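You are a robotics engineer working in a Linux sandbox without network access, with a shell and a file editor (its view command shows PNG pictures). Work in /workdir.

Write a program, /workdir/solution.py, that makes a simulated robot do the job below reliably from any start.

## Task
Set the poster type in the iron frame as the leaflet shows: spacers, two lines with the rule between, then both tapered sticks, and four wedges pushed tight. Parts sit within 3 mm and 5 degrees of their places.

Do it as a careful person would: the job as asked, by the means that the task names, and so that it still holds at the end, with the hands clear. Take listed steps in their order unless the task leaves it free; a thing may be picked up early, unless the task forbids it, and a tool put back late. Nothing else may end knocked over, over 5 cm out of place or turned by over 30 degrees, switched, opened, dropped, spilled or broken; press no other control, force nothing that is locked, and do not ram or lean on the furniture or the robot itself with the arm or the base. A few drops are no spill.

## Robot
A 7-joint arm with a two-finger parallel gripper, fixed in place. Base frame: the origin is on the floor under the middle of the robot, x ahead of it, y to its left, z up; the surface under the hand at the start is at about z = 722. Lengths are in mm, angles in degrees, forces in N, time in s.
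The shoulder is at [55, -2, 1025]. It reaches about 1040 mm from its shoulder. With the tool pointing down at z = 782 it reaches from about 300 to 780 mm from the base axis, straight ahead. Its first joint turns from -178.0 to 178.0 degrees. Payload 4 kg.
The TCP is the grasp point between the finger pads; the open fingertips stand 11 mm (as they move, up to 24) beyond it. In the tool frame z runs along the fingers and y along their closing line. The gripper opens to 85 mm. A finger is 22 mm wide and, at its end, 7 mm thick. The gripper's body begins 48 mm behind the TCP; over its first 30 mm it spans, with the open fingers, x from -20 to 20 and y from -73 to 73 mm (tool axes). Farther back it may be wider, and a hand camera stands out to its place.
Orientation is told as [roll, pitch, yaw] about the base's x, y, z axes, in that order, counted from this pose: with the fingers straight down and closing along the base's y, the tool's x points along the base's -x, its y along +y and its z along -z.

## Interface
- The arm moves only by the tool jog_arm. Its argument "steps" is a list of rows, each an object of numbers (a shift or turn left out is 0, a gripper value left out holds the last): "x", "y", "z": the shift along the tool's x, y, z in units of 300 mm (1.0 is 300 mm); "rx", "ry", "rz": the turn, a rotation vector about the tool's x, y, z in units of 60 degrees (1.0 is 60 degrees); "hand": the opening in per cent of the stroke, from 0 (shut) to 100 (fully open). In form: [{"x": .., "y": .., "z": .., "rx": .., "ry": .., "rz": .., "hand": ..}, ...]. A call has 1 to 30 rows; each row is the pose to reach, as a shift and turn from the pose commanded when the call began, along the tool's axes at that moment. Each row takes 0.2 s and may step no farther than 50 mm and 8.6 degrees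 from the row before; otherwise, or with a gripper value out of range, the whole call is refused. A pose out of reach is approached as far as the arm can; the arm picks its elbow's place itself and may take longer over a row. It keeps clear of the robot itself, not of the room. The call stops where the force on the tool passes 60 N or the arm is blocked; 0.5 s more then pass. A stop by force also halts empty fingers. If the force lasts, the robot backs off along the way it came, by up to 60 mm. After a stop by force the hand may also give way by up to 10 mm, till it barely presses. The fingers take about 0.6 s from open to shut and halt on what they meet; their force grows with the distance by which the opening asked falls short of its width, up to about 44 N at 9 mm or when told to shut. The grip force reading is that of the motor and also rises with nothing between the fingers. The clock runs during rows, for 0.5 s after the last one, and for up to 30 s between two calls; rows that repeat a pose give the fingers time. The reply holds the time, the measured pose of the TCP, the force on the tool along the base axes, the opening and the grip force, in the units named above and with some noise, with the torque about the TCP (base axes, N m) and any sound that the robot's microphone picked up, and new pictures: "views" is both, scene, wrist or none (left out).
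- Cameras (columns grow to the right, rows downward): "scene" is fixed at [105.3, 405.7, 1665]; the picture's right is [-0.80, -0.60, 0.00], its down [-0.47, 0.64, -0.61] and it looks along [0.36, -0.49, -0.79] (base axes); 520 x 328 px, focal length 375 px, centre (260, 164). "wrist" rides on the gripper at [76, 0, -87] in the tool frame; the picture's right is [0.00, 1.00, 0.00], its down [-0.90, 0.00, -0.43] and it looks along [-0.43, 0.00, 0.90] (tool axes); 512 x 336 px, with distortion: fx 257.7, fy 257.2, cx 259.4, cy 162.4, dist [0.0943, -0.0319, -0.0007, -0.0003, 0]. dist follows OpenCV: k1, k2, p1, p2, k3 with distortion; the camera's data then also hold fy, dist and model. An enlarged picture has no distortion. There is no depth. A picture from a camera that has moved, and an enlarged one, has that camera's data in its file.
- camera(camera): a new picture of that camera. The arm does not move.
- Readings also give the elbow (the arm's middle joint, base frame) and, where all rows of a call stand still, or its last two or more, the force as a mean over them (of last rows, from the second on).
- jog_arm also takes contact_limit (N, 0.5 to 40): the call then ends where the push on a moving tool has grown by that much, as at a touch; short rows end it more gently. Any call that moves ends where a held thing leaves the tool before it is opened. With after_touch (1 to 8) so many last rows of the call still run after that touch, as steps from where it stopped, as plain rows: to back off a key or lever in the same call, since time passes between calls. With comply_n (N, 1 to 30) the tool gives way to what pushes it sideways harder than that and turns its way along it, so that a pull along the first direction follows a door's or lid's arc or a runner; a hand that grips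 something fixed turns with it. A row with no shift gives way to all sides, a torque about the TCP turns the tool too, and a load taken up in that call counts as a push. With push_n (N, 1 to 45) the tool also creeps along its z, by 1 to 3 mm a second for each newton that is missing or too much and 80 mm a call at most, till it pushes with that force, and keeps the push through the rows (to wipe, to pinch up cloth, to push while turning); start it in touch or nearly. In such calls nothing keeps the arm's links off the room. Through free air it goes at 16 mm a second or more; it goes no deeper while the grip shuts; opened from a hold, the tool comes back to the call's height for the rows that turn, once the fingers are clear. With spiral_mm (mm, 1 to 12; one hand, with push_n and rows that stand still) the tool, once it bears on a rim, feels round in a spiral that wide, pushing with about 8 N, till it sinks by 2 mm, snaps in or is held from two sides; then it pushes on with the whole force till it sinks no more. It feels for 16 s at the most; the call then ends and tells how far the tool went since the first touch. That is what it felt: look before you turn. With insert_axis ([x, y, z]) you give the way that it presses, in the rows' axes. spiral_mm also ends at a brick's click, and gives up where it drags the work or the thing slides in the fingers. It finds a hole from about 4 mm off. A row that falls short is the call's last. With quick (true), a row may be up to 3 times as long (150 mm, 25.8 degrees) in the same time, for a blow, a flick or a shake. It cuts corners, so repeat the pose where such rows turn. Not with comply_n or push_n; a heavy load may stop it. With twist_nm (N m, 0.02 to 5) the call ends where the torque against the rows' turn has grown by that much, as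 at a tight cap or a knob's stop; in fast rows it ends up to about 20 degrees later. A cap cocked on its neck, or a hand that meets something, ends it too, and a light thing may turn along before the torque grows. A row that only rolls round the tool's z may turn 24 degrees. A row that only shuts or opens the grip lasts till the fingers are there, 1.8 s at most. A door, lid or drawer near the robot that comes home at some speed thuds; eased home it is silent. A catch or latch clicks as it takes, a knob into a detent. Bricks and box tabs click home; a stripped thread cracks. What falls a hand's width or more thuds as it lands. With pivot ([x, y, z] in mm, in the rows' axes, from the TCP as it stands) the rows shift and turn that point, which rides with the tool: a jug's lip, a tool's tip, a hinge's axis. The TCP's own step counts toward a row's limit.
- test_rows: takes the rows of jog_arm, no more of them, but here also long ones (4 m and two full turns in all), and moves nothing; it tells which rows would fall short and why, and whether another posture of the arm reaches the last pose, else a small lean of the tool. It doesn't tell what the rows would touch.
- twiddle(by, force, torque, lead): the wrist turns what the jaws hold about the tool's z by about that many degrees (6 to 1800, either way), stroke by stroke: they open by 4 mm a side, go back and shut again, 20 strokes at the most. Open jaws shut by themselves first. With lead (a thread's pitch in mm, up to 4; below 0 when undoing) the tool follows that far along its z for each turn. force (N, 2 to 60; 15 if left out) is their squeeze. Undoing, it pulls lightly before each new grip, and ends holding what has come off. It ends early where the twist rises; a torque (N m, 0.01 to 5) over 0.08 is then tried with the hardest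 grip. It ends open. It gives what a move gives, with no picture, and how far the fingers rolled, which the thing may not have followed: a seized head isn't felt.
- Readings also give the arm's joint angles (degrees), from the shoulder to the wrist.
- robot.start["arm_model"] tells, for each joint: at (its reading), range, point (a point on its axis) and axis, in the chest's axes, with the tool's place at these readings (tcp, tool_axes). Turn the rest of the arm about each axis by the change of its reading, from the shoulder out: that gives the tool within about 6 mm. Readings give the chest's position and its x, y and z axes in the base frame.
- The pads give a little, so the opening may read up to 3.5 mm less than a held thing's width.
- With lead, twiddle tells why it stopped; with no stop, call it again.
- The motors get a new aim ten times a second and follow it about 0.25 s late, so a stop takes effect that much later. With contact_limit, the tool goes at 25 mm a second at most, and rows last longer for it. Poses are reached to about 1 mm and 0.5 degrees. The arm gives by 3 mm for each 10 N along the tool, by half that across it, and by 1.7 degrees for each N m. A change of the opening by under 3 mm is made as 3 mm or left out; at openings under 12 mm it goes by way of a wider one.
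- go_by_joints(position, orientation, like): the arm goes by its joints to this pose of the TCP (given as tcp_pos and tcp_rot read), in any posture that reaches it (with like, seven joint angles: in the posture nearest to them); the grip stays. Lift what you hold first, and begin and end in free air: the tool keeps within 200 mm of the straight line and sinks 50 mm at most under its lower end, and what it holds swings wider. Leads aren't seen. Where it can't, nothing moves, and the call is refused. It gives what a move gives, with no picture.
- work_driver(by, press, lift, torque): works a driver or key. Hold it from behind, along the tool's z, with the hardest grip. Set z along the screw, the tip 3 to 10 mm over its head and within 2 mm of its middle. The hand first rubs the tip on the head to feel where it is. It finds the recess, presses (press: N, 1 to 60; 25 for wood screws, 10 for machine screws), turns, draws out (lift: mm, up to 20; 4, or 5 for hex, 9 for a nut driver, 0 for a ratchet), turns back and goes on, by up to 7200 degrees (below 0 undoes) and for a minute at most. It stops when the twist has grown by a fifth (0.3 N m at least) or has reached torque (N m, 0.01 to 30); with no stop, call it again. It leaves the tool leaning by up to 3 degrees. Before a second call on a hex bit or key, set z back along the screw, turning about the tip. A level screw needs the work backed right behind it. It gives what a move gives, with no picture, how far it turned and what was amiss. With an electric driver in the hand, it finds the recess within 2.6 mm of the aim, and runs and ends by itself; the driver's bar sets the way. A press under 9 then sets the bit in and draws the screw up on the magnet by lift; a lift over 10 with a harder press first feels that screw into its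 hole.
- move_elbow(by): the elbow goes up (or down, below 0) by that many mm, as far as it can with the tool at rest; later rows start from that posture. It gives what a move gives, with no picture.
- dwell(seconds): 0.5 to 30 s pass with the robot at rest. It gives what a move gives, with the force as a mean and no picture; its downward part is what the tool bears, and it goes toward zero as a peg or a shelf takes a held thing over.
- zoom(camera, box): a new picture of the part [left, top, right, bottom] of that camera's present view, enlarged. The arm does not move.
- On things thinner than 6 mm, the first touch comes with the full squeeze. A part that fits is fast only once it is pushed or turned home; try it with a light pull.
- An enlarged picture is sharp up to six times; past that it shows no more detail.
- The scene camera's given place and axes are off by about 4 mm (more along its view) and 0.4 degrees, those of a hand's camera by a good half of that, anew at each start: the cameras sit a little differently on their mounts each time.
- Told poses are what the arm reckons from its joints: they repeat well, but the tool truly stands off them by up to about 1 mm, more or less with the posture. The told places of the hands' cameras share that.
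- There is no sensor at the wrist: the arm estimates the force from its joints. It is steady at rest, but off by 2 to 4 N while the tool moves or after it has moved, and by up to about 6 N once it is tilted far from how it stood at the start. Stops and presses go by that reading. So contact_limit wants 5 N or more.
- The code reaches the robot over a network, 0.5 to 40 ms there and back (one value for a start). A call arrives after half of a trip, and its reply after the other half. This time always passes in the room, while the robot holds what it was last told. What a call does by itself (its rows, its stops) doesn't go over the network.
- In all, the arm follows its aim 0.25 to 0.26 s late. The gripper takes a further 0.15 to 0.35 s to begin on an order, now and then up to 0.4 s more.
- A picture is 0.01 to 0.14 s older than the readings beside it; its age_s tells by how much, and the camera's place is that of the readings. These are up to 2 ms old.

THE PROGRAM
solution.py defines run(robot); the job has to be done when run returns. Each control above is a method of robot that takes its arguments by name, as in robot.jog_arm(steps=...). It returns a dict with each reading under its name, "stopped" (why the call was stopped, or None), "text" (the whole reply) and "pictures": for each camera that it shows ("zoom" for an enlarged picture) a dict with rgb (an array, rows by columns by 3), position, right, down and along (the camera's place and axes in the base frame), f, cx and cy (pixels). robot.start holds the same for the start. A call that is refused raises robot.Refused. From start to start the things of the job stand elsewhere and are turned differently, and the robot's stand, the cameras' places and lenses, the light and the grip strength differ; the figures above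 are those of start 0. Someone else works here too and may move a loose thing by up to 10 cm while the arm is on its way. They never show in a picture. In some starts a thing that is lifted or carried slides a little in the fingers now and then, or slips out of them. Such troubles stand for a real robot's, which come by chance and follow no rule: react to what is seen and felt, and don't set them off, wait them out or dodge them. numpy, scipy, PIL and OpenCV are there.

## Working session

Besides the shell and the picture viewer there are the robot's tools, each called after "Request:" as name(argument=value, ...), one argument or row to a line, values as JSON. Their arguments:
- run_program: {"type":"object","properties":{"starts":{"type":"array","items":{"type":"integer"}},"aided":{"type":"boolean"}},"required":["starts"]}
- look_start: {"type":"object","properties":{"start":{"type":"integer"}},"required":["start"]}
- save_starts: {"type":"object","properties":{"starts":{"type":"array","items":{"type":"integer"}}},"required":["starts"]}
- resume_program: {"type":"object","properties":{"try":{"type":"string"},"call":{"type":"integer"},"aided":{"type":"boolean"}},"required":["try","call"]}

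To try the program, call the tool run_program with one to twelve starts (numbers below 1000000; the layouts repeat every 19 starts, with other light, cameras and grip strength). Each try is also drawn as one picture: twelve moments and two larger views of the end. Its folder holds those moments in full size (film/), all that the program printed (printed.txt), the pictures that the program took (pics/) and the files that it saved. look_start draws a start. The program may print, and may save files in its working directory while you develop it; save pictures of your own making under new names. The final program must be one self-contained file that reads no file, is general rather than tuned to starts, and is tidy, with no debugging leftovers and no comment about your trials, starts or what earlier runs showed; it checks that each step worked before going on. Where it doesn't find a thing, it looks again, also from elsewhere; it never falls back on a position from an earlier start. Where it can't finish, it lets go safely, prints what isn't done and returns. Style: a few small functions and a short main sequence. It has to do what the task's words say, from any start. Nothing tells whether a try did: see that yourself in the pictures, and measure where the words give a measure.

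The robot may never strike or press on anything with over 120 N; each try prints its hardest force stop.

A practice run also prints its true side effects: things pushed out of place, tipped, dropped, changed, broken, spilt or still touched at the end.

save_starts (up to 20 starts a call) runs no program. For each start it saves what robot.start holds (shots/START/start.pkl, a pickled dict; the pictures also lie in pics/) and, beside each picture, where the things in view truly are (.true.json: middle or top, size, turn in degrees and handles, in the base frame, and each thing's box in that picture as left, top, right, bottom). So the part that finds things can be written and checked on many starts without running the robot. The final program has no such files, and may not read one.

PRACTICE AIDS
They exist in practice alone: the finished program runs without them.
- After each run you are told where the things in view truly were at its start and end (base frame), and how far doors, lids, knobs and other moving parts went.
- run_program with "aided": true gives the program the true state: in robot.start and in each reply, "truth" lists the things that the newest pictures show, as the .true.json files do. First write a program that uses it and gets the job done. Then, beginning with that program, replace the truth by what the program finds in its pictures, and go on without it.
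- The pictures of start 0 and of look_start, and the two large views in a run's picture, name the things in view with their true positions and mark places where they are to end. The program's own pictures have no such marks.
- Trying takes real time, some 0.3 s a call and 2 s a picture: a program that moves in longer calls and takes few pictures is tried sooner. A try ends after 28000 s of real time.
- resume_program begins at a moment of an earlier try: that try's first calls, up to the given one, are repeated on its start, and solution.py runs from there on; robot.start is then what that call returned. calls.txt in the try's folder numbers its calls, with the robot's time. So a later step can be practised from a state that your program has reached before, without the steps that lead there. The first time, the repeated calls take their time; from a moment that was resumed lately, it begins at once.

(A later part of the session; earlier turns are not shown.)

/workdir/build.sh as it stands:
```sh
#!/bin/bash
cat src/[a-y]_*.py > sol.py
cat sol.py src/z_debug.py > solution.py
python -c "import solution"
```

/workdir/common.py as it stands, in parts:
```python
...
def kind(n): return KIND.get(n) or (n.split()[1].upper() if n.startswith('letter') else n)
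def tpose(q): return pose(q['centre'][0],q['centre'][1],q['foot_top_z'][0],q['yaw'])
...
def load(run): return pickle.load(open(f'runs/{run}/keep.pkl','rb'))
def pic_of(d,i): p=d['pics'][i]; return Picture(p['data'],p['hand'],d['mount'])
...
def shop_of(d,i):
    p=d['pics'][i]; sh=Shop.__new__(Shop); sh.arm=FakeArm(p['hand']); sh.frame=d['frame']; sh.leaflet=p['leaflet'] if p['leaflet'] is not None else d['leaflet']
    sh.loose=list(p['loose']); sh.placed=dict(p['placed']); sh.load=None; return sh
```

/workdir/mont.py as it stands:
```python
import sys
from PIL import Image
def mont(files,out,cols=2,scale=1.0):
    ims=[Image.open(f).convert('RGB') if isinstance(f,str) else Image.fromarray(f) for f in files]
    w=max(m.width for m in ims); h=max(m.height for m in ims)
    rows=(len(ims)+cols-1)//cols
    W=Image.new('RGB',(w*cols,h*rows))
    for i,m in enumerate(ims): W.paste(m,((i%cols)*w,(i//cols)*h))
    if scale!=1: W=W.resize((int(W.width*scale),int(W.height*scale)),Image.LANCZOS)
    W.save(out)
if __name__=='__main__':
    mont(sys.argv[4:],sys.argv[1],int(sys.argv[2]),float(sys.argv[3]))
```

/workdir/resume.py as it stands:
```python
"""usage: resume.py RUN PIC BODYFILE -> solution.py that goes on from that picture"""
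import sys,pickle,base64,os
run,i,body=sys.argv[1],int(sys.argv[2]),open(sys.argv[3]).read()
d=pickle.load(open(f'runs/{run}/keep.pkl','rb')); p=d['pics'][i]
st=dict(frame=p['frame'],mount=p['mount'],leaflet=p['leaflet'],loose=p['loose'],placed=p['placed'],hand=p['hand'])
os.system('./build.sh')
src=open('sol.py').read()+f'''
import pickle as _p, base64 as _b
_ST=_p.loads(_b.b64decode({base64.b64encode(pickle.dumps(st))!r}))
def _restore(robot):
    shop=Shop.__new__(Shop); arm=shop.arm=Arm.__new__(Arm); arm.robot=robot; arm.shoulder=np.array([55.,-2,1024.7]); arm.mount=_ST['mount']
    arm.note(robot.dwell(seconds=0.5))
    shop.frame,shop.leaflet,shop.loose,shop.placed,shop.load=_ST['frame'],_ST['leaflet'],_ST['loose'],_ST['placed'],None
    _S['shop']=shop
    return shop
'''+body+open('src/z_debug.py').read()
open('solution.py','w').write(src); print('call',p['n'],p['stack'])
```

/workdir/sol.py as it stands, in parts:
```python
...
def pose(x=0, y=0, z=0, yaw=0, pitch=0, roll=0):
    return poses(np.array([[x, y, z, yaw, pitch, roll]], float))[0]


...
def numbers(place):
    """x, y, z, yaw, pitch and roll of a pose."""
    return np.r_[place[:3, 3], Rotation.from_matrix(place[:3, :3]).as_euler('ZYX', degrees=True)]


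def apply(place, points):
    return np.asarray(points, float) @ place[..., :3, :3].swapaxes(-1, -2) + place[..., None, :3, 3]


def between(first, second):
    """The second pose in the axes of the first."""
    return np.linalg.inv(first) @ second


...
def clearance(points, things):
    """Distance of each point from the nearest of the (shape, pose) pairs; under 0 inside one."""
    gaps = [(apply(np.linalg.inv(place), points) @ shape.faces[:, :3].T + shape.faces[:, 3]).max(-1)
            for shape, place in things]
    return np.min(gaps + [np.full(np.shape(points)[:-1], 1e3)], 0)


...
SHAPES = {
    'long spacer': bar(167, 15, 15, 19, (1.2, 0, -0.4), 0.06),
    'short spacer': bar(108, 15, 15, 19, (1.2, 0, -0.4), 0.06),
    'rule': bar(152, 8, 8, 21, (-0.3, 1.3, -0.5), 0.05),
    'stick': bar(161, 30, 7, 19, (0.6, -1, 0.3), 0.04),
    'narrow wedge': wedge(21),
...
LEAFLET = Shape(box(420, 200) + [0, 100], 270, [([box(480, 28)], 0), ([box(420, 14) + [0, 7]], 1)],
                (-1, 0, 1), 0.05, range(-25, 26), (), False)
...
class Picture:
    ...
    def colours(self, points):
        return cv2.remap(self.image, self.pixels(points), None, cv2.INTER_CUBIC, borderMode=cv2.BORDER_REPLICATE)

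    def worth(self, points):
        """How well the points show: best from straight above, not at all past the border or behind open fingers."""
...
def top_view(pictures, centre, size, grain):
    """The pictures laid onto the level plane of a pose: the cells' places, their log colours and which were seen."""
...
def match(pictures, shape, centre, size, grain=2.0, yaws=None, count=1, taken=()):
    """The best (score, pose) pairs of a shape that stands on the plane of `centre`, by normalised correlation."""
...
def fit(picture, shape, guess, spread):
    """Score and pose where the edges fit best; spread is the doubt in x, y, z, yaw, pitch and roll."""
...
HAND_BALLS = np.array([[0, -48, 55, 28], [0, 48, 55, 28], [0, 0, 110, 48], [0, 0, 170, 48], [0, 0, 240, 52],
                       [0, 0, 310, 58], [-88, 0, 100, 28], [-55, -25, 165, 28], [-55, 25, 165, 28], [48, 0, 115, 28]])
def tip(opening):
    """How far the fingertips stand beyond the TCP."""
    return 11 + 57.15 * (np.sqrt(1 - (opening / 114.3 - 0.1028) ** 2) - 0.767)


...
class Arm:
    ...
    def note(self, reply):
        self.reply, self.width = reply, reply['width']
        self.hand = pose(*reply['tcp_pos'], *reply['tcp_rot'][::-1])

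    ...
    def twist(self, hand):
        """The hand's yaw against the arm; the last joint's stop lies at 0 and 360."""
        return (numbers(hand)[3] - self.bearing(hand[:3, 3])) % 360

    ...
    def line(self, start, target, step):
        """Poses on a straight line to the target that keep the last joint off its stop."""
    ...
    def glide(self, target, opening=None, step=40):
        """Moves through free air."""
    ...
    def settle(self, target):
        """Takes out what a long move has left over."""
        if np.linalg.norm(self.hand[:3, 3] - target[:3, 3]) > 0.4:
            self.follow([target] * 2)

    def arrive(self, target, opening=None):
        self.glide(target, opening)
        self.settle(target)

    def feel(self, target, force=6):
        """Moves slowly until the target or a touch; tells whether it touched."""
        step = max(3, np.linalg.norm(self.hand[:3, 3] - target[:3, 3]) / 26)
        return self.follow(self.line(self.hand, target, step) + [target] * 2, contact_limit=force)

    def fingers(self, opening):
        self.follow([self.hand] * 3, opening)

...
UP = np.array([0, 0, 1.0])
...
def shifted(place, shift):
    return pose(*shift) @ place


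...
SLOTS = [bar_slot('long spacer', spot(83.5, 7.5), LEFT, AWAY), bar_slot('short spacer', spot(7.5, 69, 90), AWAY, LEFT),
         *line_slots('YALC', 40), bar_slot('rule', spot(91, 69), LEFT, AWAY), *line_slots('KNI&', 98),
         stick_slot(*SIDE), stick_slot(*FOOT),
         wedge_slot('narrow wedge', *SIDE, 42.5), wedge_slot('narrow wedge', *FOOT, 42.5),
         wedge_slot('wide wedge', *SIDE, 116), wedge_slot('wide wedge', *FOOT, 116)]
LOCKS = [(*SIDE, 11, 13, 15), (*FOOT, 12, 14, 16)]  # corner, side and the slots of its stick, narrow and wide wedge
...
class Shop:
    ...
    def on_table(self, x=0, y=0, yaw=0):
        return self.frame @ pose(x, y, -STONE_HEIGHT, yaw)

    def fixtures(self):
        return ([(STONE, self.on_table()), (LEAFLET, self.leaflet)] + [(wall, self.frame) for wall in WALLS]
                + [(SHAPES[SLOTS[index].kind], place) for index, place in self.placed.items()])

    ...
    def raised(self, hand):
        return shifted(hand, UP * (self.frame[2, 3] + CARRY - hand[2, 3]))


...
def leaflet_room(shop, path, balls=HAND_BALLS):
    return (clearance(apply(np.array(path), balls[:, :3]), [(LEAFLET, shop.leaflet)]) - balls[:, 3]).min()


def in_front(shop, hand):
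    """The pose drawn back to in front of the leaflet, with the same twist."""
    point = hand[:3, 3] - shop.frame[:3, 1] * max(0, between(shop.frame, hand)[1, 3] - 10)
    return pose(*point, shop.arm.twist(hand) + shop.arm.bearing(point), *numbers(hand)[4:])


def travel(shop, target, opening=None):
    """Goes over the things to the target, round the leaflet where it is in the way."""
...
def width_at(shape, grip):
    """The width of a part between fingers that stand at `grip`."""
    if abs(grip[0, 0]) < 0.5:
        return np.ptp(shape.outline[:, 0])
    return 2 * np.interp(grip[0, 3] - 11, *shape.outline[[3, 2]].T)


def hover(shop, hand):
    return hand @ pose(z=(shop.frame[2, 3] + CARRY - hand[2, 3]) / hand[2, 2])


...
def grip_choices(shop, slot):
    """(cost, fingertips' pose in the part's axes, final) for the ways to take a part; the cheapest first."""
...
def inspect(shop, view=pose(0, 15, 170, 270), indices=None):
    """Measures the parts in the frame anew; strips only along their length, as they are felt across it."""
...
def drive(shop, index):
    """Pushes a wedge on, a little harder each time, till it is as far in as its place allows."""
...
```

```bash
cd /workdir && cat > t_truth.py <<'EOF'
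from common import *
d=load(sys.argv[1])
for i,p in enumerate(d['pics']):
    if not p['truth'] or p['frame'] is None or i<int(sys.argv[2]): continue
    out={}
    for q in p['truth']:
        k=kind(q['name'])
        if k not in SHAPES: continue
        t=between(p['frame'],tpose(q))
        for j,s in enumerate(SLOTS):
            if s.kind==k and np.linalg.norm(t[:2,3]-s.home[:2,3])<15: out[j]=np.r_[(t-s.home)[:2,3],t[2,3]]
    print(i,p['n'],*[f'{j}:{out[j].round(1)}' for j in sorted(out) if j>=int(sys.argv[3])])
EOF
python t_truth.py 014_start52 0 11
```

```text
0 3 11:[ 0.   1.6 -0.3] 12:[-1.8 -0.5 -0.3] 13:[-0.7 -3.3 -0.3] 15:[-0.1 -4.  -0.3] 16:[ 2.4 -0.3 -0.3]
1 16 11:[ 0.  -1.2 -0.3] 12:[-1.8 -0.5 -0.3] 13:[-0.   0.2 -0.3] 15:[-0.1 -4.  -0.3] 16:[ 2.4 -0.3 -0.3]
2 27 11:[ 0.  -2.6 -0.3] 12:[-1.8 -1.9 -0.3] 13:[-0.   1.7 -0.3] 15:[-0.1 -4.  -0.3] 16:[ 2.4 -0.3 -0.3]
3 38 11:[ 0.  -2.6 -0.3] 12:[-1.8 -1.9 -0.3] 13:[-0.   1.7 -0.3] 15:[-0.1 -4.  -0.3] 16:[ 2.4 -0.3 -0.3]
4 49 11:[ 0.  -2.6 -0.3] 12:[-1.8 -1.9 -0.3] 13:[-0.   3.1 -0.3] 15:[-0.1 -4.  -0.3] 16:[ 2.4 -0.3 -0.3]
5 51 11:[ 0.  -2.6 -0.3] 12:[-1.8 -1.9 -0.3] 13:[-0.   3.1 -0.3] 15:[-0.1 -4.  -0.3] 16:[ 2.4 -0.3 -0.3]
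6 64 11:[ 0.  -1.2 -0.3] 12:[ 1.  -0.5 -0.3] 13:[-0.   3.1 -0.3] 15:[-0.1 -4.  -0.3] 16:[ 2.4 -0.3 -0.3]
7 74 11:[ 0.  -1.2 -0.3] 12:[ 1.  -0.5 -0.3] 13:[-0.   1.7 -0.3] 15:[-0.1 -4.  -0.3] 16:[ 2.4 -0.3 -0.3]
8 85 11:[ 0.8 -0.5 -0.3] 12:[ 2.4 -0.5 -0.3] 13:[-0.   1.7 -0.3] 15:[-0.1 -4.  -0.3] 16:[ 2.4 -0.3 -0.3]
9 95 11:[ 0.   0.2 -0.3] 12:[ 3.1  0.2 -0.3] 13:[-0.   0.2 -0.3] 15:[-0.1 -4.  -0.3] 16:[ 2.4 -0.3 -0.3]
10 107 11:[ 0.   0.2 -0.3] 12:[ 3.1  0.2 -0.3] 13:[-0.   0.2 -0.3] 15:[-0.1  1.6 -0.3] 16:[ 2.4 -0.3 -0.3]
11 118 11:[ 0.   0.2 -0.3] 12:[ 3.1  0.2 -0.3] 13:[-0.   0.2 -0.3] 15:[-0.1  1.6 -0.3] 16:[-2.5 -1.  -0.3]
12 120 11:[ 0.   0.2 -0.3] 12:[ 3.1  0.2 -0.3] 13:[-0.   0.2 -0.3] 15:[-0.1  1.6 -0.3] 16:[-2.5 -1.  -0.3]
```

```bash
cd /workdir && cat > body1.py <<'EOF'
def pin(shop, corner, side, asks):
    arm=shop.arm
    hand = min((shop.frame @ corner @ pose(33.2, side * 34.3, 13.2 + tip(59), turn) for turn in (90, 270)), key=lambda hand: abs(arm.twist(hand) - 180))
    travel(shop, shop.raised(hand), 75)
    arm.arrive(shifted(hand, 12 * UP)); arm.feel(hand); arm.settle(hand)
    for ask in asks: arm.fingers(ask)
    arm.fingers(68); arm.glide(shop.raised(hand), step=20)
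def both(shop):
    inspect(shop, LOCKS[0][0] @ pose(65, 25, 110), LOCKS[0][2:]+LOCKS[1][2:])
def wait(shop):
    for k in range(2):
        shop.arm.note(shop.arm.robot.dwell(seconds=30)); both(shop)
def run(robot):
    shop=_restore(robot); arm=shop.arm
    pin(shop,*LOCKS[0][:2],(59,53,50)); both(shop); wait(shop)
    pin(shop,*LOCKS[1][:2],(59,53,50)); both(shop); wait(shop)
    for corner, side, *parts in LOCKS:
        drive(shop, parts[2]); both(shop)
    wait(shop)
EOF
python resume.py 013_start52 71 body1.py
```

```text
call 466 ['set_part', 'inspect']
```

Request:
resume_program(
  try="013_start52",
  call=466,
  aided=true,
)

```text
start 52: the program ran to its end; ended at 1004 s after 53 calls; force stops 0; side effects: forme stick is still touched; picture: runs/015_start52/film.png
truly, at the start (base frame, mm): long spacer middle [767.0, 248.0, 731.0], turned -39.0 degrees; short spacer middle [250.0, 501.0, 731.0], turned -44.0 degrees; letter c block middle [117.0, 675.0, 734.0], turned -91.0 degrees; letter l block middle [376.0, 174.0, 734.0], turned -128.0 degrees; letter a block middle [403.0, 538.0, 734.0], turned 128.0 degrees; letter y block middle [355.0, 704.0, 734.0], turned -30.0 degrees; ampersand block middle [195.0, 612.0, 734.0], turned -142.0 degrees; letter i block middle [306.0, 804.0, 734.0], turned -19.0 degrees; letter n block middle [291.0, 291.0, 734.0], turned -68.0 degrees; letter k block middle [173.0, 420.0, 734.0], turned -137.0 degrees; brass rule middle [727.0, 220.0, 734.0], turned -35.0 degrees; tapered stick middle [693.0, 174.0, 731.0], turned -49.0 degrees; tapered stick middle [653.0, 107.0, 731.0], turned 141.0 degrees; wide wedge middle [515.0, 116.0, 731.0], turned 55.0 degrees; wide wedge middle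 [554.0, 69.0, 731.0], turned 56.0 degrees; narrow wedge middle [553.0, -10.0, 731.0], turned 55.0 degrees
truly, at the end (base frame, mm): long spacer middle [544.0, 429.0, 756.0], turned -45.0 degrees; letter c block middle [566.0, 360.0, 758.0], turned -45.0 degrees; letter l block middle [542.0, 385.0, 758.0], turned -45.0 degrees; letter a block middle [516.0, 411.0, 758.0], turned -45.0 degrees; letter y block middle [487.0, 440.0, 758.0], turned -45.0 degrees; ampersand block middle [522.0, 323.0, 758.0], turned -45.0 degrees; letter i block middle [497.0, 348.0, 758.0], turned -45.0 degrees; brass rule middle [506.0, 380.0, 758.0], turned -45.0 degrees; tapered stick middle [457.0, 340.0, 756.0], turned -41.0 degrees; tapered stick middle [555.0, 309.0, 756.0], turned -139.0 degrees; wide wedge middle [468.0, 300.0, 756.0], turned 139.0 degrees; wide wedge middle [546.0, 272.0, 756.0], turned 41.0 degrees; narrow wedge middle [601.0, 320.0, 756.0], turned 41.0 degrees; narrow wedge middle [408.0, 353.0, 756.0], turned 139.0 degrees; leaflet middle [708.0, 558.0, 855.0], turned -37.0 degrees
Traceback (most recent call last):
  File "solution.py", line 1038, in run
    try: _run(_Spy(robot))
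         ~~~~^^^^^^^^^^^^^
  File "solution.py", line 980, in run
    drive(shop, parts[2]); both(shop)
    ~~~~~^^^^^^^^^^^^^^^^
  File "solution.py", line 1005, in g
    try: r = f(*a, **k)
             ~^^^^^^^^^
  File "solution.py", line 909, in drive
    get_behind(shop, index, ahead)
    ~~~~~~~~~~^^^^^^^^^^^^^^^^^^^^
  File "solution.py", line 824, in get_behind
    raise Mishap('the fingers found no room behind it')
<run_path>.Mishap: the fingers found no room behind it

calls 53 pics 7 real 233
```

```bash
cd /workdir && sed 's/j3.*e [0-9]* //; s/miss long.* &\[[^]]*\]//' runs/015_start52/log.txt | cut -c1-170 | grep -v "pic \|> inspect\|jog_1[0-9]\|w 7[45]\.\|w 8[45]\."; python t_truth.py 015_start52 0 11
```

```text
#7 t=808 jog_3  [ 95.5  47.9  33.6 179.9   0.2   0.1] F [0.7, -1.07, -0.03] w 61.1 6.4 
#8 t=814 jog_3  [ 95.2  47.7  34.3 179.7   0.1   0.3] F [-0.95, -0.2, 2.57] w 59.5 17.6 
#9 t=820 jog_3  [ 95.1  48.1  34.9 179.8   0.2   0.5] F [0.23, 1.12, 3.36] w 58.0 28.5 
#10 t=822 jog_3  [ 95.1  48.3  35.2 179.2   0.2   0.7] F [1.1, -0.98, -0.76] w 68.4 0.0 
#11 t=823 jog_4  [  97.5   46.9   69.5 -179.3   -0.1   -0.6] F [-0.07, -1.53, -0.11] w 68.4 0.0 
< inspect [62.3 77.5 72.3 47.4 60.2 49.4]
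   stic[-0.1 -1.8  0. ] stic[-1.8 -0.2 -0. ] narr[0.1 2.3 0.8] narr[ 2.7  1.1 -0.6] wide[-0.1 -3.2 -0.1] wide[ 2.8  0.6 -0.3]
< inspect [62.  78.1 72.3 47.6 60.4 49.8]
   stic[ 0.1 -2.   0. ] stic[-1.4 -0.5  0. ] narr[ 0.2  2.1 -0.5] narr[ 2.7  0.6 -0.5] wide[ 0.1 -3.5 -0.1] wide[ 2.8  0.1 -0.3]
< inspect [61.6 78.5 71.9 47.5 59.9 50. ]
   stic[-0.  -1.9  0.1] stic[-1.7 -0.4  0. ] narr[ 0.2  2.3 -0.3] narr[ 2.4  0.8 -0.3] wide[ 0.1 -3.4 -0.2] wide[ 2.8  0.2 -1. ]
#25 t=900 jog_3  [-69.6 -73.7  32.8 -90.2  -0.4   0.3] F [1.74, -1.22, 1.16] w 61.1 5.0 
#26 t=906 jog_3  [-70.  -73.7  33.7 -90.1  -0.5   0. ] F [1.7, -1.73, 2.57] w 59.3 16.5 
#27 t=912 jog_3  [-70.5 -73.4  34.1 -89.7  -0.4   0.2] F [1.39, -0.88, 2.73] w 57.2 19.2 
#28 t=914 jog_3  [-69.6 -74.1  32.  -90.2  -0.4   0.2] F [0.38, -1.29, 0.83] w 68.4 0.1 
#29 t=915 jog_4  [-69.4 -74.1  72.9 -90.1   0.   -0.2] F [0.75, -0.15, -0.11] w 68.4 0.0 
< inspect [63.4 78.7 72.2 45.  61.1 50.4]
   stic[ 0.3 -0.2 -0. ] stic[ 1.7  0.7 -0.1] narr[ 0.   1.1 -0.5] narr[-2.6  0.8 -0.6] wide[-0.1 -3.4  0.3] wide[ 3.3  0.3 -0.9]
< inspect [62.  78.5 71.8 45.2 60.4 50.2]
   stic[0.3 0.1 0. ] stic[ 3.1  1.2 -0. ] narr[ 0.2  1.5 -0.2] narr[-2.6  1.3 -0.1] wide[-0.  -3.  -0.3] wide[ 3.6  0.9 -1.3]
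< inspect [63.7 79.1 72.5 46.5 60.9 50.3]
   stic[0.3 0.1 0. ] stic[3.1 1.1 0. ] narr[ 0.2  1.5 -0.3] narr[-2.7  1.3  0.2] wide[-0.  -3.  -0.1] wide[ 3.5  0.8 -1.9]
> drive  15
  #38 t=984 jog_5  [ 90.3 -73.8  72.  -89.8  -0.1  -0.5] F [-0.71, 0.19, -0.08] w 0.0 27.6 
  #39 t=986 jog_3  [ 91.2 -73.1  49.5 -89.8   0.    0.2] F [0.18, -0.96, 0.13] w 0.0 28.5 
  #40 t=986 jog_2  [ 90.4 -72.4  49.9 -90.3   0.    0.2] F [0.7, -1.1, 0.5] w 0.0 28.4 
  #41 t=988 jog_7 6 [ 89.9 -73.8  38.1 -89.9   0.2  -0.3] F [0.23, -1.59, -0.38] w 0.0 28.2 
  #42 t=989 jog_2  [ 90.  -70.5  38.3 -89.9   0.2  -0.3] F [0.3, -1.7, -0.7] w 0.0 27.8 
  #43 t=990 jog_2  [ 89.7 -67.8  38.2 -89.9   0.2  -0.3] F [-0.2, -2.2, -0.3] w 0.0 28.3 
  #44 t=991 jog_2  [ 90.  -66.   38.2 -89.9   0.1  -0.3] F [-0.9, -3.4, -0.5] w 0.0 27.9 
  #45 t=992 jog_2  [ 89.8 -65.5  38.2 -89.9   0.1  -0.3] F [-1.7, -4.1, -0.6] w 0.0 27.9 
  #46 t=993 jog_2  [ 89.7 -73.4  38.5 -89.9   0.3  -0.3] F [1.1, -2.0, -1.0] w 0.0 28.2 
  #47 t=994 jog_4  [ 90.3 -73.3  71.6 -89.9   0.2  -0.3] F [-0.38, -0.58, -0.3] w 0.0 28.0 
< inspect [62.7 78.4 72.5 45.2 59.6 51.2]
   stic[ 0.4 -0.1 -0.1] stic[ 3.   0.9 -0.1] narr[ 0.3  1.1 -0.3] narr[-2.2  1.  -0.4] wide[ 0.5  1.9 -0.3] wide[ 3.5  0.6 -1.2]
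> drive  16
  #51 t=1001 jog_3  [  51.3  -68.3   49.5 -179.9   -0.1    0.1] F [0.4, -1.99, -0.87] w 0.0 27.5 
  #52 t=1002 jog_2  [  51.4  -68.1   49.7 -179.9   -0.1    0.1] F [0.4, -2.2, -0.5] w 0.0 27.4 
  #53 t=1004 jog_7 6 [  51.2  -67.6   42.9 -179.9    0.2   -0.3] F [-0.5, -2.2, 0.3] w 0.0 27.0 stopped in row 5: TOUCH
! drive Mishap('the fingers found no room behind it')
0 13 11:[ 0.  -2.6 -0.3] 12:[-1.8 -1.9 -0.3] 13:[-0.   1.7 -0.3] 15:[-0.1 -4.  -0.3] 16:[ 2.4 -0.3 -0.3]
1 16 11:[ 0.  -2.6 -0.3] 12:[-1.8 -1.9 -0.3] 13:[-0.   1.7 -0.3] 15:[-0.1 -4.  -0.3] 16:[ 2.4 -0.3 -0.3]
2 19 11:[ 0.  -2.6 -0.3] 12:[-1.8 -1.9 -0.3] 13:[-0.   1.7 -0.3] 15:[-0.1 -4.  -0.3] 16:[ 2.4 -0.3 -0.3]
3 31 11:[ 0.  -1.2 -0.3] 12:[ 1.7  0.2 -0.3] 13:[-0.   0.2 -0.3] 15:[-0.1 -4.  -0.3] 16:[ 3.2 -1.  -0.3]
4 34 11:[ 0.  -1.2 -0.3] 12:[ 1.7  0.2 -0.3] 13:[-0.   0.2 -0.3] 15:[-0.1 -4.  -0.3] 16:[ 3.2 -1.  -0.3]
5 37 11:[ 0.  -1.2 -0.3] 12:[ 1.7  0.2 -0.3] 13:[-0.   0.2 -0.3] 15:[-0.1 -4.  -0.3] 16:[ 3.2 -1.  -0.3]
6 49 11:[ 0.  -1.2 -0.3] 12:[ 1.7  0.2 -0.3] 13:[-0.   0.2 -0.3] 15:[ 0.6  0.9 -0.3] 16:[ 3.2 -1.  -0.3]
```

```bash
cd /workdir && cat > t_stick.py <<'EOF'
from common import *
def end_profile(p,place):
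    sh=SHAPES['stick']
    xs=np.arange(-5,5.01,.25)
    pts=np.array([[[-80.5+x,y,19] for y in np.linspace(-11,11,12)] for x in xs])
    r=0.6
    a=p.colours(apply(place,pts+[r,0,0]))-p.colours(apply(place,pts-[r,0,0]))
    s=(a[...,0]).mean(1)
    w=np.maximum(s-0.6*s.max(),0)
    return (w*xs).sum()/w.sum(), s.max(), s
for run in ['014_start52','015_start52','013_start41','013_start52','012_start5']:
  d=load(run)
  for i,q in enumerate(d['pics']):
    if 'inspect' not in q['stack'] or 16 not in (q['placed'] or {}): continue
    p=pic_of(d,i); row=[]
    for j in (11,12):
        home=d['frame']@SLOTS[j].home
        if p.worth(apply(home,[[-80,0,19]]))[0]<0.3: continue
        t=[between(home,tpose(t))[0,3] for t in q['truth'] or [] if kind(t['name'])=='stick' and np.linalg.norm((tpose(t)-home)[:2,3])<10]
        e,m,s=end_profile(p,home)
        f=between(home,fit(p,SHAPES['stick'],home,(3,3,0,3))[1])[0,3]
        row.append(f'{j}: truth {t[0] if t else np.nan:5.1f} end {e:5.1f} ({m:3.0f}) fit {f:5.1f} |')
    print(run,i,'z%.0f yaw%.0f'%tuple(numbers(between(d['frame'],q['hand']))[2:4]),*row)
EOF
python t_stick.py
```

```text
014_start52 0 z110 yaw-90 11: truth  -1.6 end  -2.0 ( 79) fit  -2.2 |
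014_start52 1 z110 yaw-90 11: truth   1.2 end   1.2 ( 68) fit   0.9 |
014_start52 2 z109 yaw-90 11: truth   2.6 end   1.7 ( 73) fit   1.6 |
014_start52 3 z110 yaw-90 11: truth   2.6 end   1.8 ( 66) fit   1.7 |
014_start52 4 z110 yaw-90 11: truth   2.6 end   2.2 ( 64) fit   1.9 |
014_start52 5 z111 yaw0 12: truth  -2.0 end  -2.1 ( 94) fit  -2.1 |
014_start52 6 z109 yaw-0 12: truth   1.0 end   0.5 ( 81) fit   2.3 |
014_start52 7 z110 yaw-0 12: truth   1.0 end   0.8 ( 75) fit   1.9 |
014_start52 8 z110 yaw0 12: truth   2.4 end   2.1 ( 85) fit   2.9 |
014_start52 9 z110 yaw0 12: truth   3.1 end   2.7 ( 78) fit   3.6 |
014_start52 10 z109 yaw-90 11: truth  -0.2 end  -0.5 ( 71) fit  -0.7 |
014_start52 11 z110 yaw-0 12: truth   3.1 end   2.3 ( 77) fit   3.0 |
014_start52 12 z170 yaw-90 11: truth  -0.2 end  -0.7 ( 77) fit  -1.2 |
015_start52 0 z110 yaw-90 11: truth   2.6 end   1.8 ( 67) fit   1.8 |
015_start52 1 z110 yaw-90 11: truth   2.6 end   2.1 ( 66) fit   2.1 |
015_start52 2 z111 yaw-90 11: truth   2.6 end   2.0 ( 66) fit   1.9 |
015_start52 3 z109 yaw-90 11: truth   1.2 end   0.5 ( 80) fit   0.2 |
015_start52 4 z110 yaw-90 11: truth   1.2 end   0.1 ( 77) fit  -0.1 |
015_start52 5 z110 yaw-90 11: truth   1.2 end   0.2 ( 83) fit  -0.1 |
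015_start52 6 z110 yaw-90 11: truth   1.2 end   0.3 ( 79) fit   0.1 |
013_start41 70 z169 yaw-90 11: truth  -1.7 end  -2.3 ( 59) fit  -2.1 |
013_start41 71 z110 yaw-90 11: truth  -0.3 end  -0.2 ( 61) fit  -0.2 |
013_start41 72 z110 yaw-0 12: truth   0.5 end  -0.1 ( 82) fit  -0.4 |
013_start41 73 z110 yaw-90 11: truth  -1.7 end  -2.2 ( 67) fit  -2.2 |
013_start41 74 z110 yaw-0 12: truth  -0.2 end  -0.5 ( 83) fit  -0.6 |
013_start41 75 z170 yaw-90 11: truth  -1.7 end  -2.0 ( 61) fit  -1.9 |
013_start52 71 z170 yaw-90 11: truth  -1.6 end  -2.1 ( 81) fit  -2.0 |
013_start52 72 z110 yaw-90 11: truth   1.2 end   0.2 ( 78) fit  -0.2 |
013_start52 73 z110 yaw0 12: truth   1.0 end   0.3 ( 91) fit   2.0 |
013_start52 74 z110 yaw-90 11: truth   0.5 end  -0.4 ( 74) fit  -0.7 |
013_start52 75 z109 yaw0 12: truth  -0.4 end  -0.1 ( 93) fit  -0.2 |
013_start52 76 z170 yaw-90 11: truth   0.5 end  -0.3 ( 86) fit  -0.7 |Traceback (most recent call last):
  File "/workdir/t_stick.py", line 14, in <module>
    if 'inspect' not in q['stack'] or 16 not in (q['placed'] or {}): continue
                                                 ~^^^^^^^^^^
KeyError: 'placed'
```

```bash
cd /workdir && cat > t_surv.py <<'EOF'
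from common import *
def surveys(d):
    out=[];cur=[]
    for i,p in enumerate(d['pics']):
        if p['stack'][-1]=='survey': cur.append(i)
        elif cur: out.append(cur); cur=[]
    if cur: out.append(cur)
    return out
if __name__=='__main__':
  ims=[]
  for run in sys.argv[1:]:
    d=load(run)
    for s in surveys(d)[:2]:
        pics=[pic_of(d,i) for i in s]
        pts,col,seen=top_view(pics,d['frame']@pose(-40,40,-4),(1200,640),1.0)
        im=np.clip(np.exp(col)-20,0,255).astype('u1'); im[~seen]=0
        ims.append(im[::-1].copy())
  mont(ims,'v/a.png',1,1)
EOF
python t_surv.py 013_start38; grep -n "loose" runs/013_start38/log.txt | cut -c1-700
```

```text
49:  loose stick[279.1   7.6  -9.8] stick[ 238.9  -65.5 -172.5] wide wedge[ 173.9 -190.6   82. ] wide wedge[ 236.5 -150.7   68.7] narrow wedge[392.3 -33.2  82.8] narrow wedge[ 303.4 -151.3   78. ] &[-359.1  235.   -15.4] N[-476.9   60.5  119.2] K[-198.8  274.5  130.1] C[-327.4   42.5   -0.2] A[-274.2 -119.6  -46.7] Y[-210.8  -14.8 -123.6] L[ 102.7 -215.6   74.2] I[-285.2 -226.2   46.5] long spacer[240.7 132.2 175.6] short spacer[ -24.3 -145.7    2.3] leaflet [ 68. 206. -24.  -4.   0.   0.]
309:    loose stick[280.3   7.5 -10.2] stick[ 241.7  -64.9 -172.3] wide wedge[ 174.1 -190.7   81.5] wide wedge[ 236.6 -150.8   68. ] narrow wedge[ 303.5 -151.2   77.4] narrow wedge[392.1 -33.1  82.8] N[-476.6   60.8  119.3] I[-285.2 -225.6   46.6] rule[304.5  60.1   1.1] leaflet [ 66. 206. -24.  -4.   0.   0.]
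376:    loose stick[ 242.   -65.2 -172.4] stick[280.1   7.6 -10.1] wide wedge[ 173.7 -190.8   81.5] wide wedge[ 237.  -151.    67.7] narrow wedge[ 303.8 -151.5   77. ] narrow wedge[392.  -33.1  82.7] N[-476.8   60.7  119.5] I[-284.8 -225.2   46.6] leaflet [ 66. 206. -24.  -4.   0.   0.]
405:    loose stick[279.1   7.4 -10. ] stick[ 238.2  -65.6 -172.5] wide wedge[ 173.4 -190.8   81.8] wide wedge[ 236.2 -150.9   68.3] narrow wedge[392.1 -33.5  82. ] narrow wedge[ 303.  -151.5   77.5] &[-359.3  235.   -15.5] N[-477.3   61.1  119.3] K[-199.   274.1  130. ] I[-285.4 -225.7   46.6] leaflet [ 68. 206. -24.  -4.   0.   0.]
```

View /workdir/v/a.png

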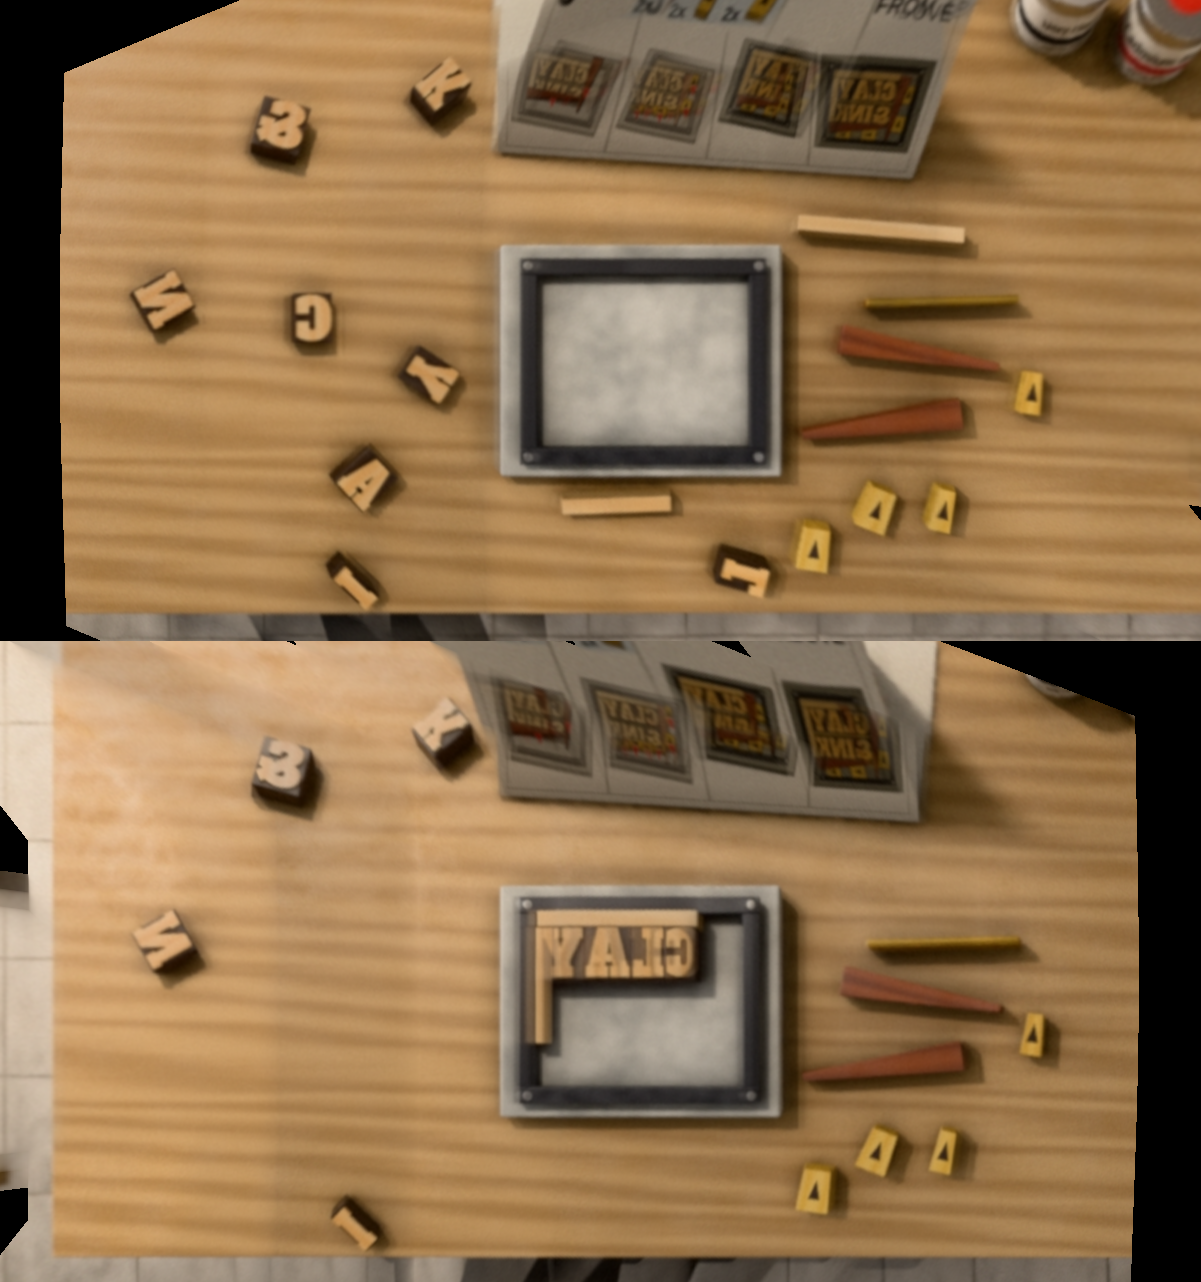

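```bash
cd /workdir && cat > t_s2.py <<'EOF'
from t_surv import *
for run in ['013_start38','013_start41','013_start52','013_start54']:
  d=load(run); F=d['frame']
  for s in surveys(d)[:2]:
    pics=[pic_of(d,i) for i in s]
    sh=shop_of(d,s[0]); taken=sh.fixtures()
    T=[(kind(q['name']),tpose(q)) for i in s for q in d['pics'][i]['truth'] if kind(q['name']) in SHAPES]
    for k in ['rule','long spacer','short spacer']:
        row=[]
        for lk,pl in match(pics,SHAPES[k],sh.on_table(-40,40),(1140,600),count=5,taken=taken):
            shape=SHAPES[k]; length=np.ptp(shape.outline)
            picture=max(pics,key=lambda p:p.worth(apply(pl,shape.corners)).mean())
            c,pl2=fit(picture,shape,pl,(2+length/20,4,0,250/length))
            near=min(T,key=lambda t:np.linalg.norm((t[1]-pl2)[:2,3])); dd=np.linalg.norm((near[1]-pl2)[:2,3])
            row.append(f'{lk:.2f}+{c:.2f} {numbers(between(F,pl2))[:2].round(0)} {near[0] if dd<30 else "-"}{"*" if dd<5 and near[0]==k else ""}')
        print(run,s[0],k,*row,sep=' | ')
EOF
python t_s2.py
```

```text
013_start38 | 11 | rule | 0.65+0.39 [302.  61.] rule* | 0.59+0.35 [309.  61.] rule | 0.56+0.41 [247. 134.] long spacer | 0.56+0.32 [292.  60.] rule | 0.53+0.42 [234. 135.] long spacer
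013_start38 | 11 | long spacer | 0.71+0.51 [241. 132.] long spacer* | 0.63+0.41 [231. 133.] long spacer | 0.62+0.42 [250. 132.] long spacer | 0.62+0.38 [ -53. -146.] short spacer | 0.61+0.27 [245. -65.] stick
013_start38 | 11 | short spacer | 0.82+0.52 [ -24. -146.] short spacer* | 0.70+0.41 [270. 130.] long spacer | 0.69+0.40 [230. 133.] long spacer | 0.66+0.22 [274. -63.] - | 0.65+0.41 [208. 135.] -
013_start38 | 37 | rule | 0.69+0.37 [305.  60.] rule* | 0.62+0.32 [310.  60.] rule | 0.59+0.29 [285.  60.] rule | 0.56+0.25 [338.  61.] - | 0.52+0.26 [242.  60.] -
013_start38 | 37 | long spacer | 0.57+0.24 [248. -64.] stick | 0.54+0.31 [295.  67.] rule | 0.52+0.29 [ 263. -249.] - | 0.52+0.28 [ 267. -248.] - | 0.52+0.22 [ 257. -248.] -
013_start38 | 37 | short spacer | 0.66+0.23 [268. -62.] stick | 0.58+0.28 [323.  68.] rule | 0.56+0.18 [230. -67.] stick | 0.54+0.28 [292.  67.] rule | 0.51+0.21 [ 286. -248.] -
013_start41 | 11 | rule | 0.88+0.41 [234.  51.] rule* | 0.76+0.33 [242.  51.] rule | 0.64+0.37 [216.  49.] rule | 0.63+0.30 [255.  53.] rule | 0.55+0.45 [255.  82.] long spacer
013_start41 | 11 | long spacer | 0.75+0.63 [263.  85.] long spacer* | 0.63+0.60 [261.  85.] long spacer* | 0.61+0.34 [241.  56.] rule | 0.58+0.48 [272.  85.] long spacer | 0.57+0.35 [-302. -145.] -
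013_start41 | 11 | short spacer | 0.73+0.57 [234.  85.] long spacer | 0.71+0.25 [309. -59.] stick | 0.69+0.48 [-273. -147.] short spacer* | 0.68+0.48 [293.  85.] long spacer | 0.68+0.43 [266.  85.] long spacer
013_start52 | 11 | rule | 0.87+0.43 [255.  59.] rule* | 0.75+0.37 [232.  55.] rule | 0.75+0.33 [270.  61.] rule | 0.63+0.30 [297.  66.] - | 0.59+0.48 [257. 107.] long spacer
013_start52 | 11 | long spacer | 0.82+0.59 [264. 106.] long spacer* | 0.73+0.46 [240. 103.] long spacer | 0.68+0.43 [279. 108.] long spacer | 0.61+0.38 [299. 110.] - | 0.58+0.39 [-311.  -82.] -
013_start52 | 11 | short spacer | 0.78+0.52 [236. 103.] long spacer | 0.77+0.56 [-281.  -81.] short spacer* | 0.75+0.53 [236. 103.] long spacer | 0.74+0.48 [293. 109.] long spacer | 0.68+0.41 [211. 100.] -
013_start54 | 11 | rule | 0.87+0.39 [268.  64.] rule* | 0.74+0.28 [235.  64.] - | 0.73+0.28 [284.  64.] rule | 0.62+0.24 [308.  65.] - | 0.60+0.53 [262. 111.] long spacer
013_start54 | 11 | long spacer | 0.81+0.60 [269. 108.] long spacer* | 0.74+0.44 [255. 110.] long spacer | 0.67+0.49 [272. 107.] long spacer* | 0.67+0.40 [240. 111.] long spacer | 0.63+0.30 [267. -60.] stick
013_start54 | 11 | short spacer | 0.80+0.55 [240. 112.] long spacer | 0.76+0.47 [299. 104.] - | 0.75+0.40 [275. 107.] long spacer | 0.74+0.54 [-116. -198.] short spacer* | 0.73+0.27 [288. -59.] stick
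013_start54 | 26 | rule | 0.83+0.48 [265.  62.] rule* | 0.71+0.38 [279.  62.] rule | 0.70+0.27 [246.  62.] rule | 0.62+0.29 [302.  63.] - | 0.51+0.24 [323.  62.] -
013_start54 | 26 | long spacer | 0.59+0.25 [265. -59.] stick | 0.56+0.29 [275.  58.] rule | 0.51+0.23 [-313. -248.] - | 0.51+0.27 [ 243. -248.] - | 0.51+0.14 [ 245. -244.] -
013_start54 | 26 | short spacer | 0.71+0.29 [289. -59.] stick | 0.60+0.19 [265. -62.] stick | 0.58+0.29 [246.  55.] rule | 0.54+0.27 [287.  60.] rule | 0.52+0.29 [287.  66.] rule
```

```bash
cd /workdir && cat > t_g.py <<'EOF'
from common import *
d=load('013_start54'); F=d['frame']
i=26
sh=shop_of(d,len(d['pics'])-1); sh.loose=d['loose']; sh.leaflet=d['leaflet']
print('leaflet',numbers(between(F,sh.leaflet)),'shoulder',apply(np.linalg.inv(F),[sh.arm.shoulder]))
place=[p for k,p in sh.loose if k=='Y'][0]; print(numbers(between(F,place)), np.linalg.norm(place[:2,3]-sh.arm.shoulder[:2]))
slot=SLOTS[2]; arm=sh.arm
for cost,tips,final in grip_choices(sh,slot):
    width=width_at(SHAPES['Y'],tips); hand=place@tips@pose(z=tip(width)); above=hover(sh,hand)
    ok=list(map(arm.reaches,(hand,above,sh.raised(hand))))
    if all(ok):
        c=lambda h:(clearance(apply(h,HAND_BALLS[:,:3]),[(LEAFLET,sh.leaflet)])-HAND_BALLS[:,3])
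        print(numbers(tips),c(hand).round(0),c(above).min().round(0),leaflet_room(sh,arm.line(sh.raised(hand),in_front(sh,sh.raised(hand)),20)).round(0))
EOF
python t_g.py; python t_surv.py 013_start54
```

```text
leaflet [ 12. 160. -24.  -3.   0.   0.] shoulder [[  -9.86 -570.04  279.51]]
[-270.05  241.68  -24.    106.51    0.      0.  ] 852.4028207991657
[  0.     0.     8.65 180.    25.     0.  ] [82. -8.  9. 16. 58. 98. 57. 62. 15. 33.] -5.0 -9.0
[  0.    0.    9.5 180.   30.    0. ] [ 80. -10.   6.  28.  74. 118.  53.  56.   9.  38.] 7.0 -11.0
[  0.     0.    10.31 180.    35.     0.  ] [ 79. -12.   3.  38.  87. 135.  49.  51.  15.  43.] 18.0 -7.0
[  0.     0.    11.07 180.    40.     0.  ] [ 77. -14.  -0.  47. 100. 150.  44.  46.  28.  46.] 31.0 -2.0
[  0.     0.    11.78 180.    45.     0.  ] [ 75. -15.   3.  55. 110. 164.  40.  55.  39.  48.] 45.0 1.0
[  0.     0.    12.43 180.    50.     0.  ] [ 74. -17.   8.  61. 119. 175.  36.  66.  50.  49.] 61.0 4.0
```

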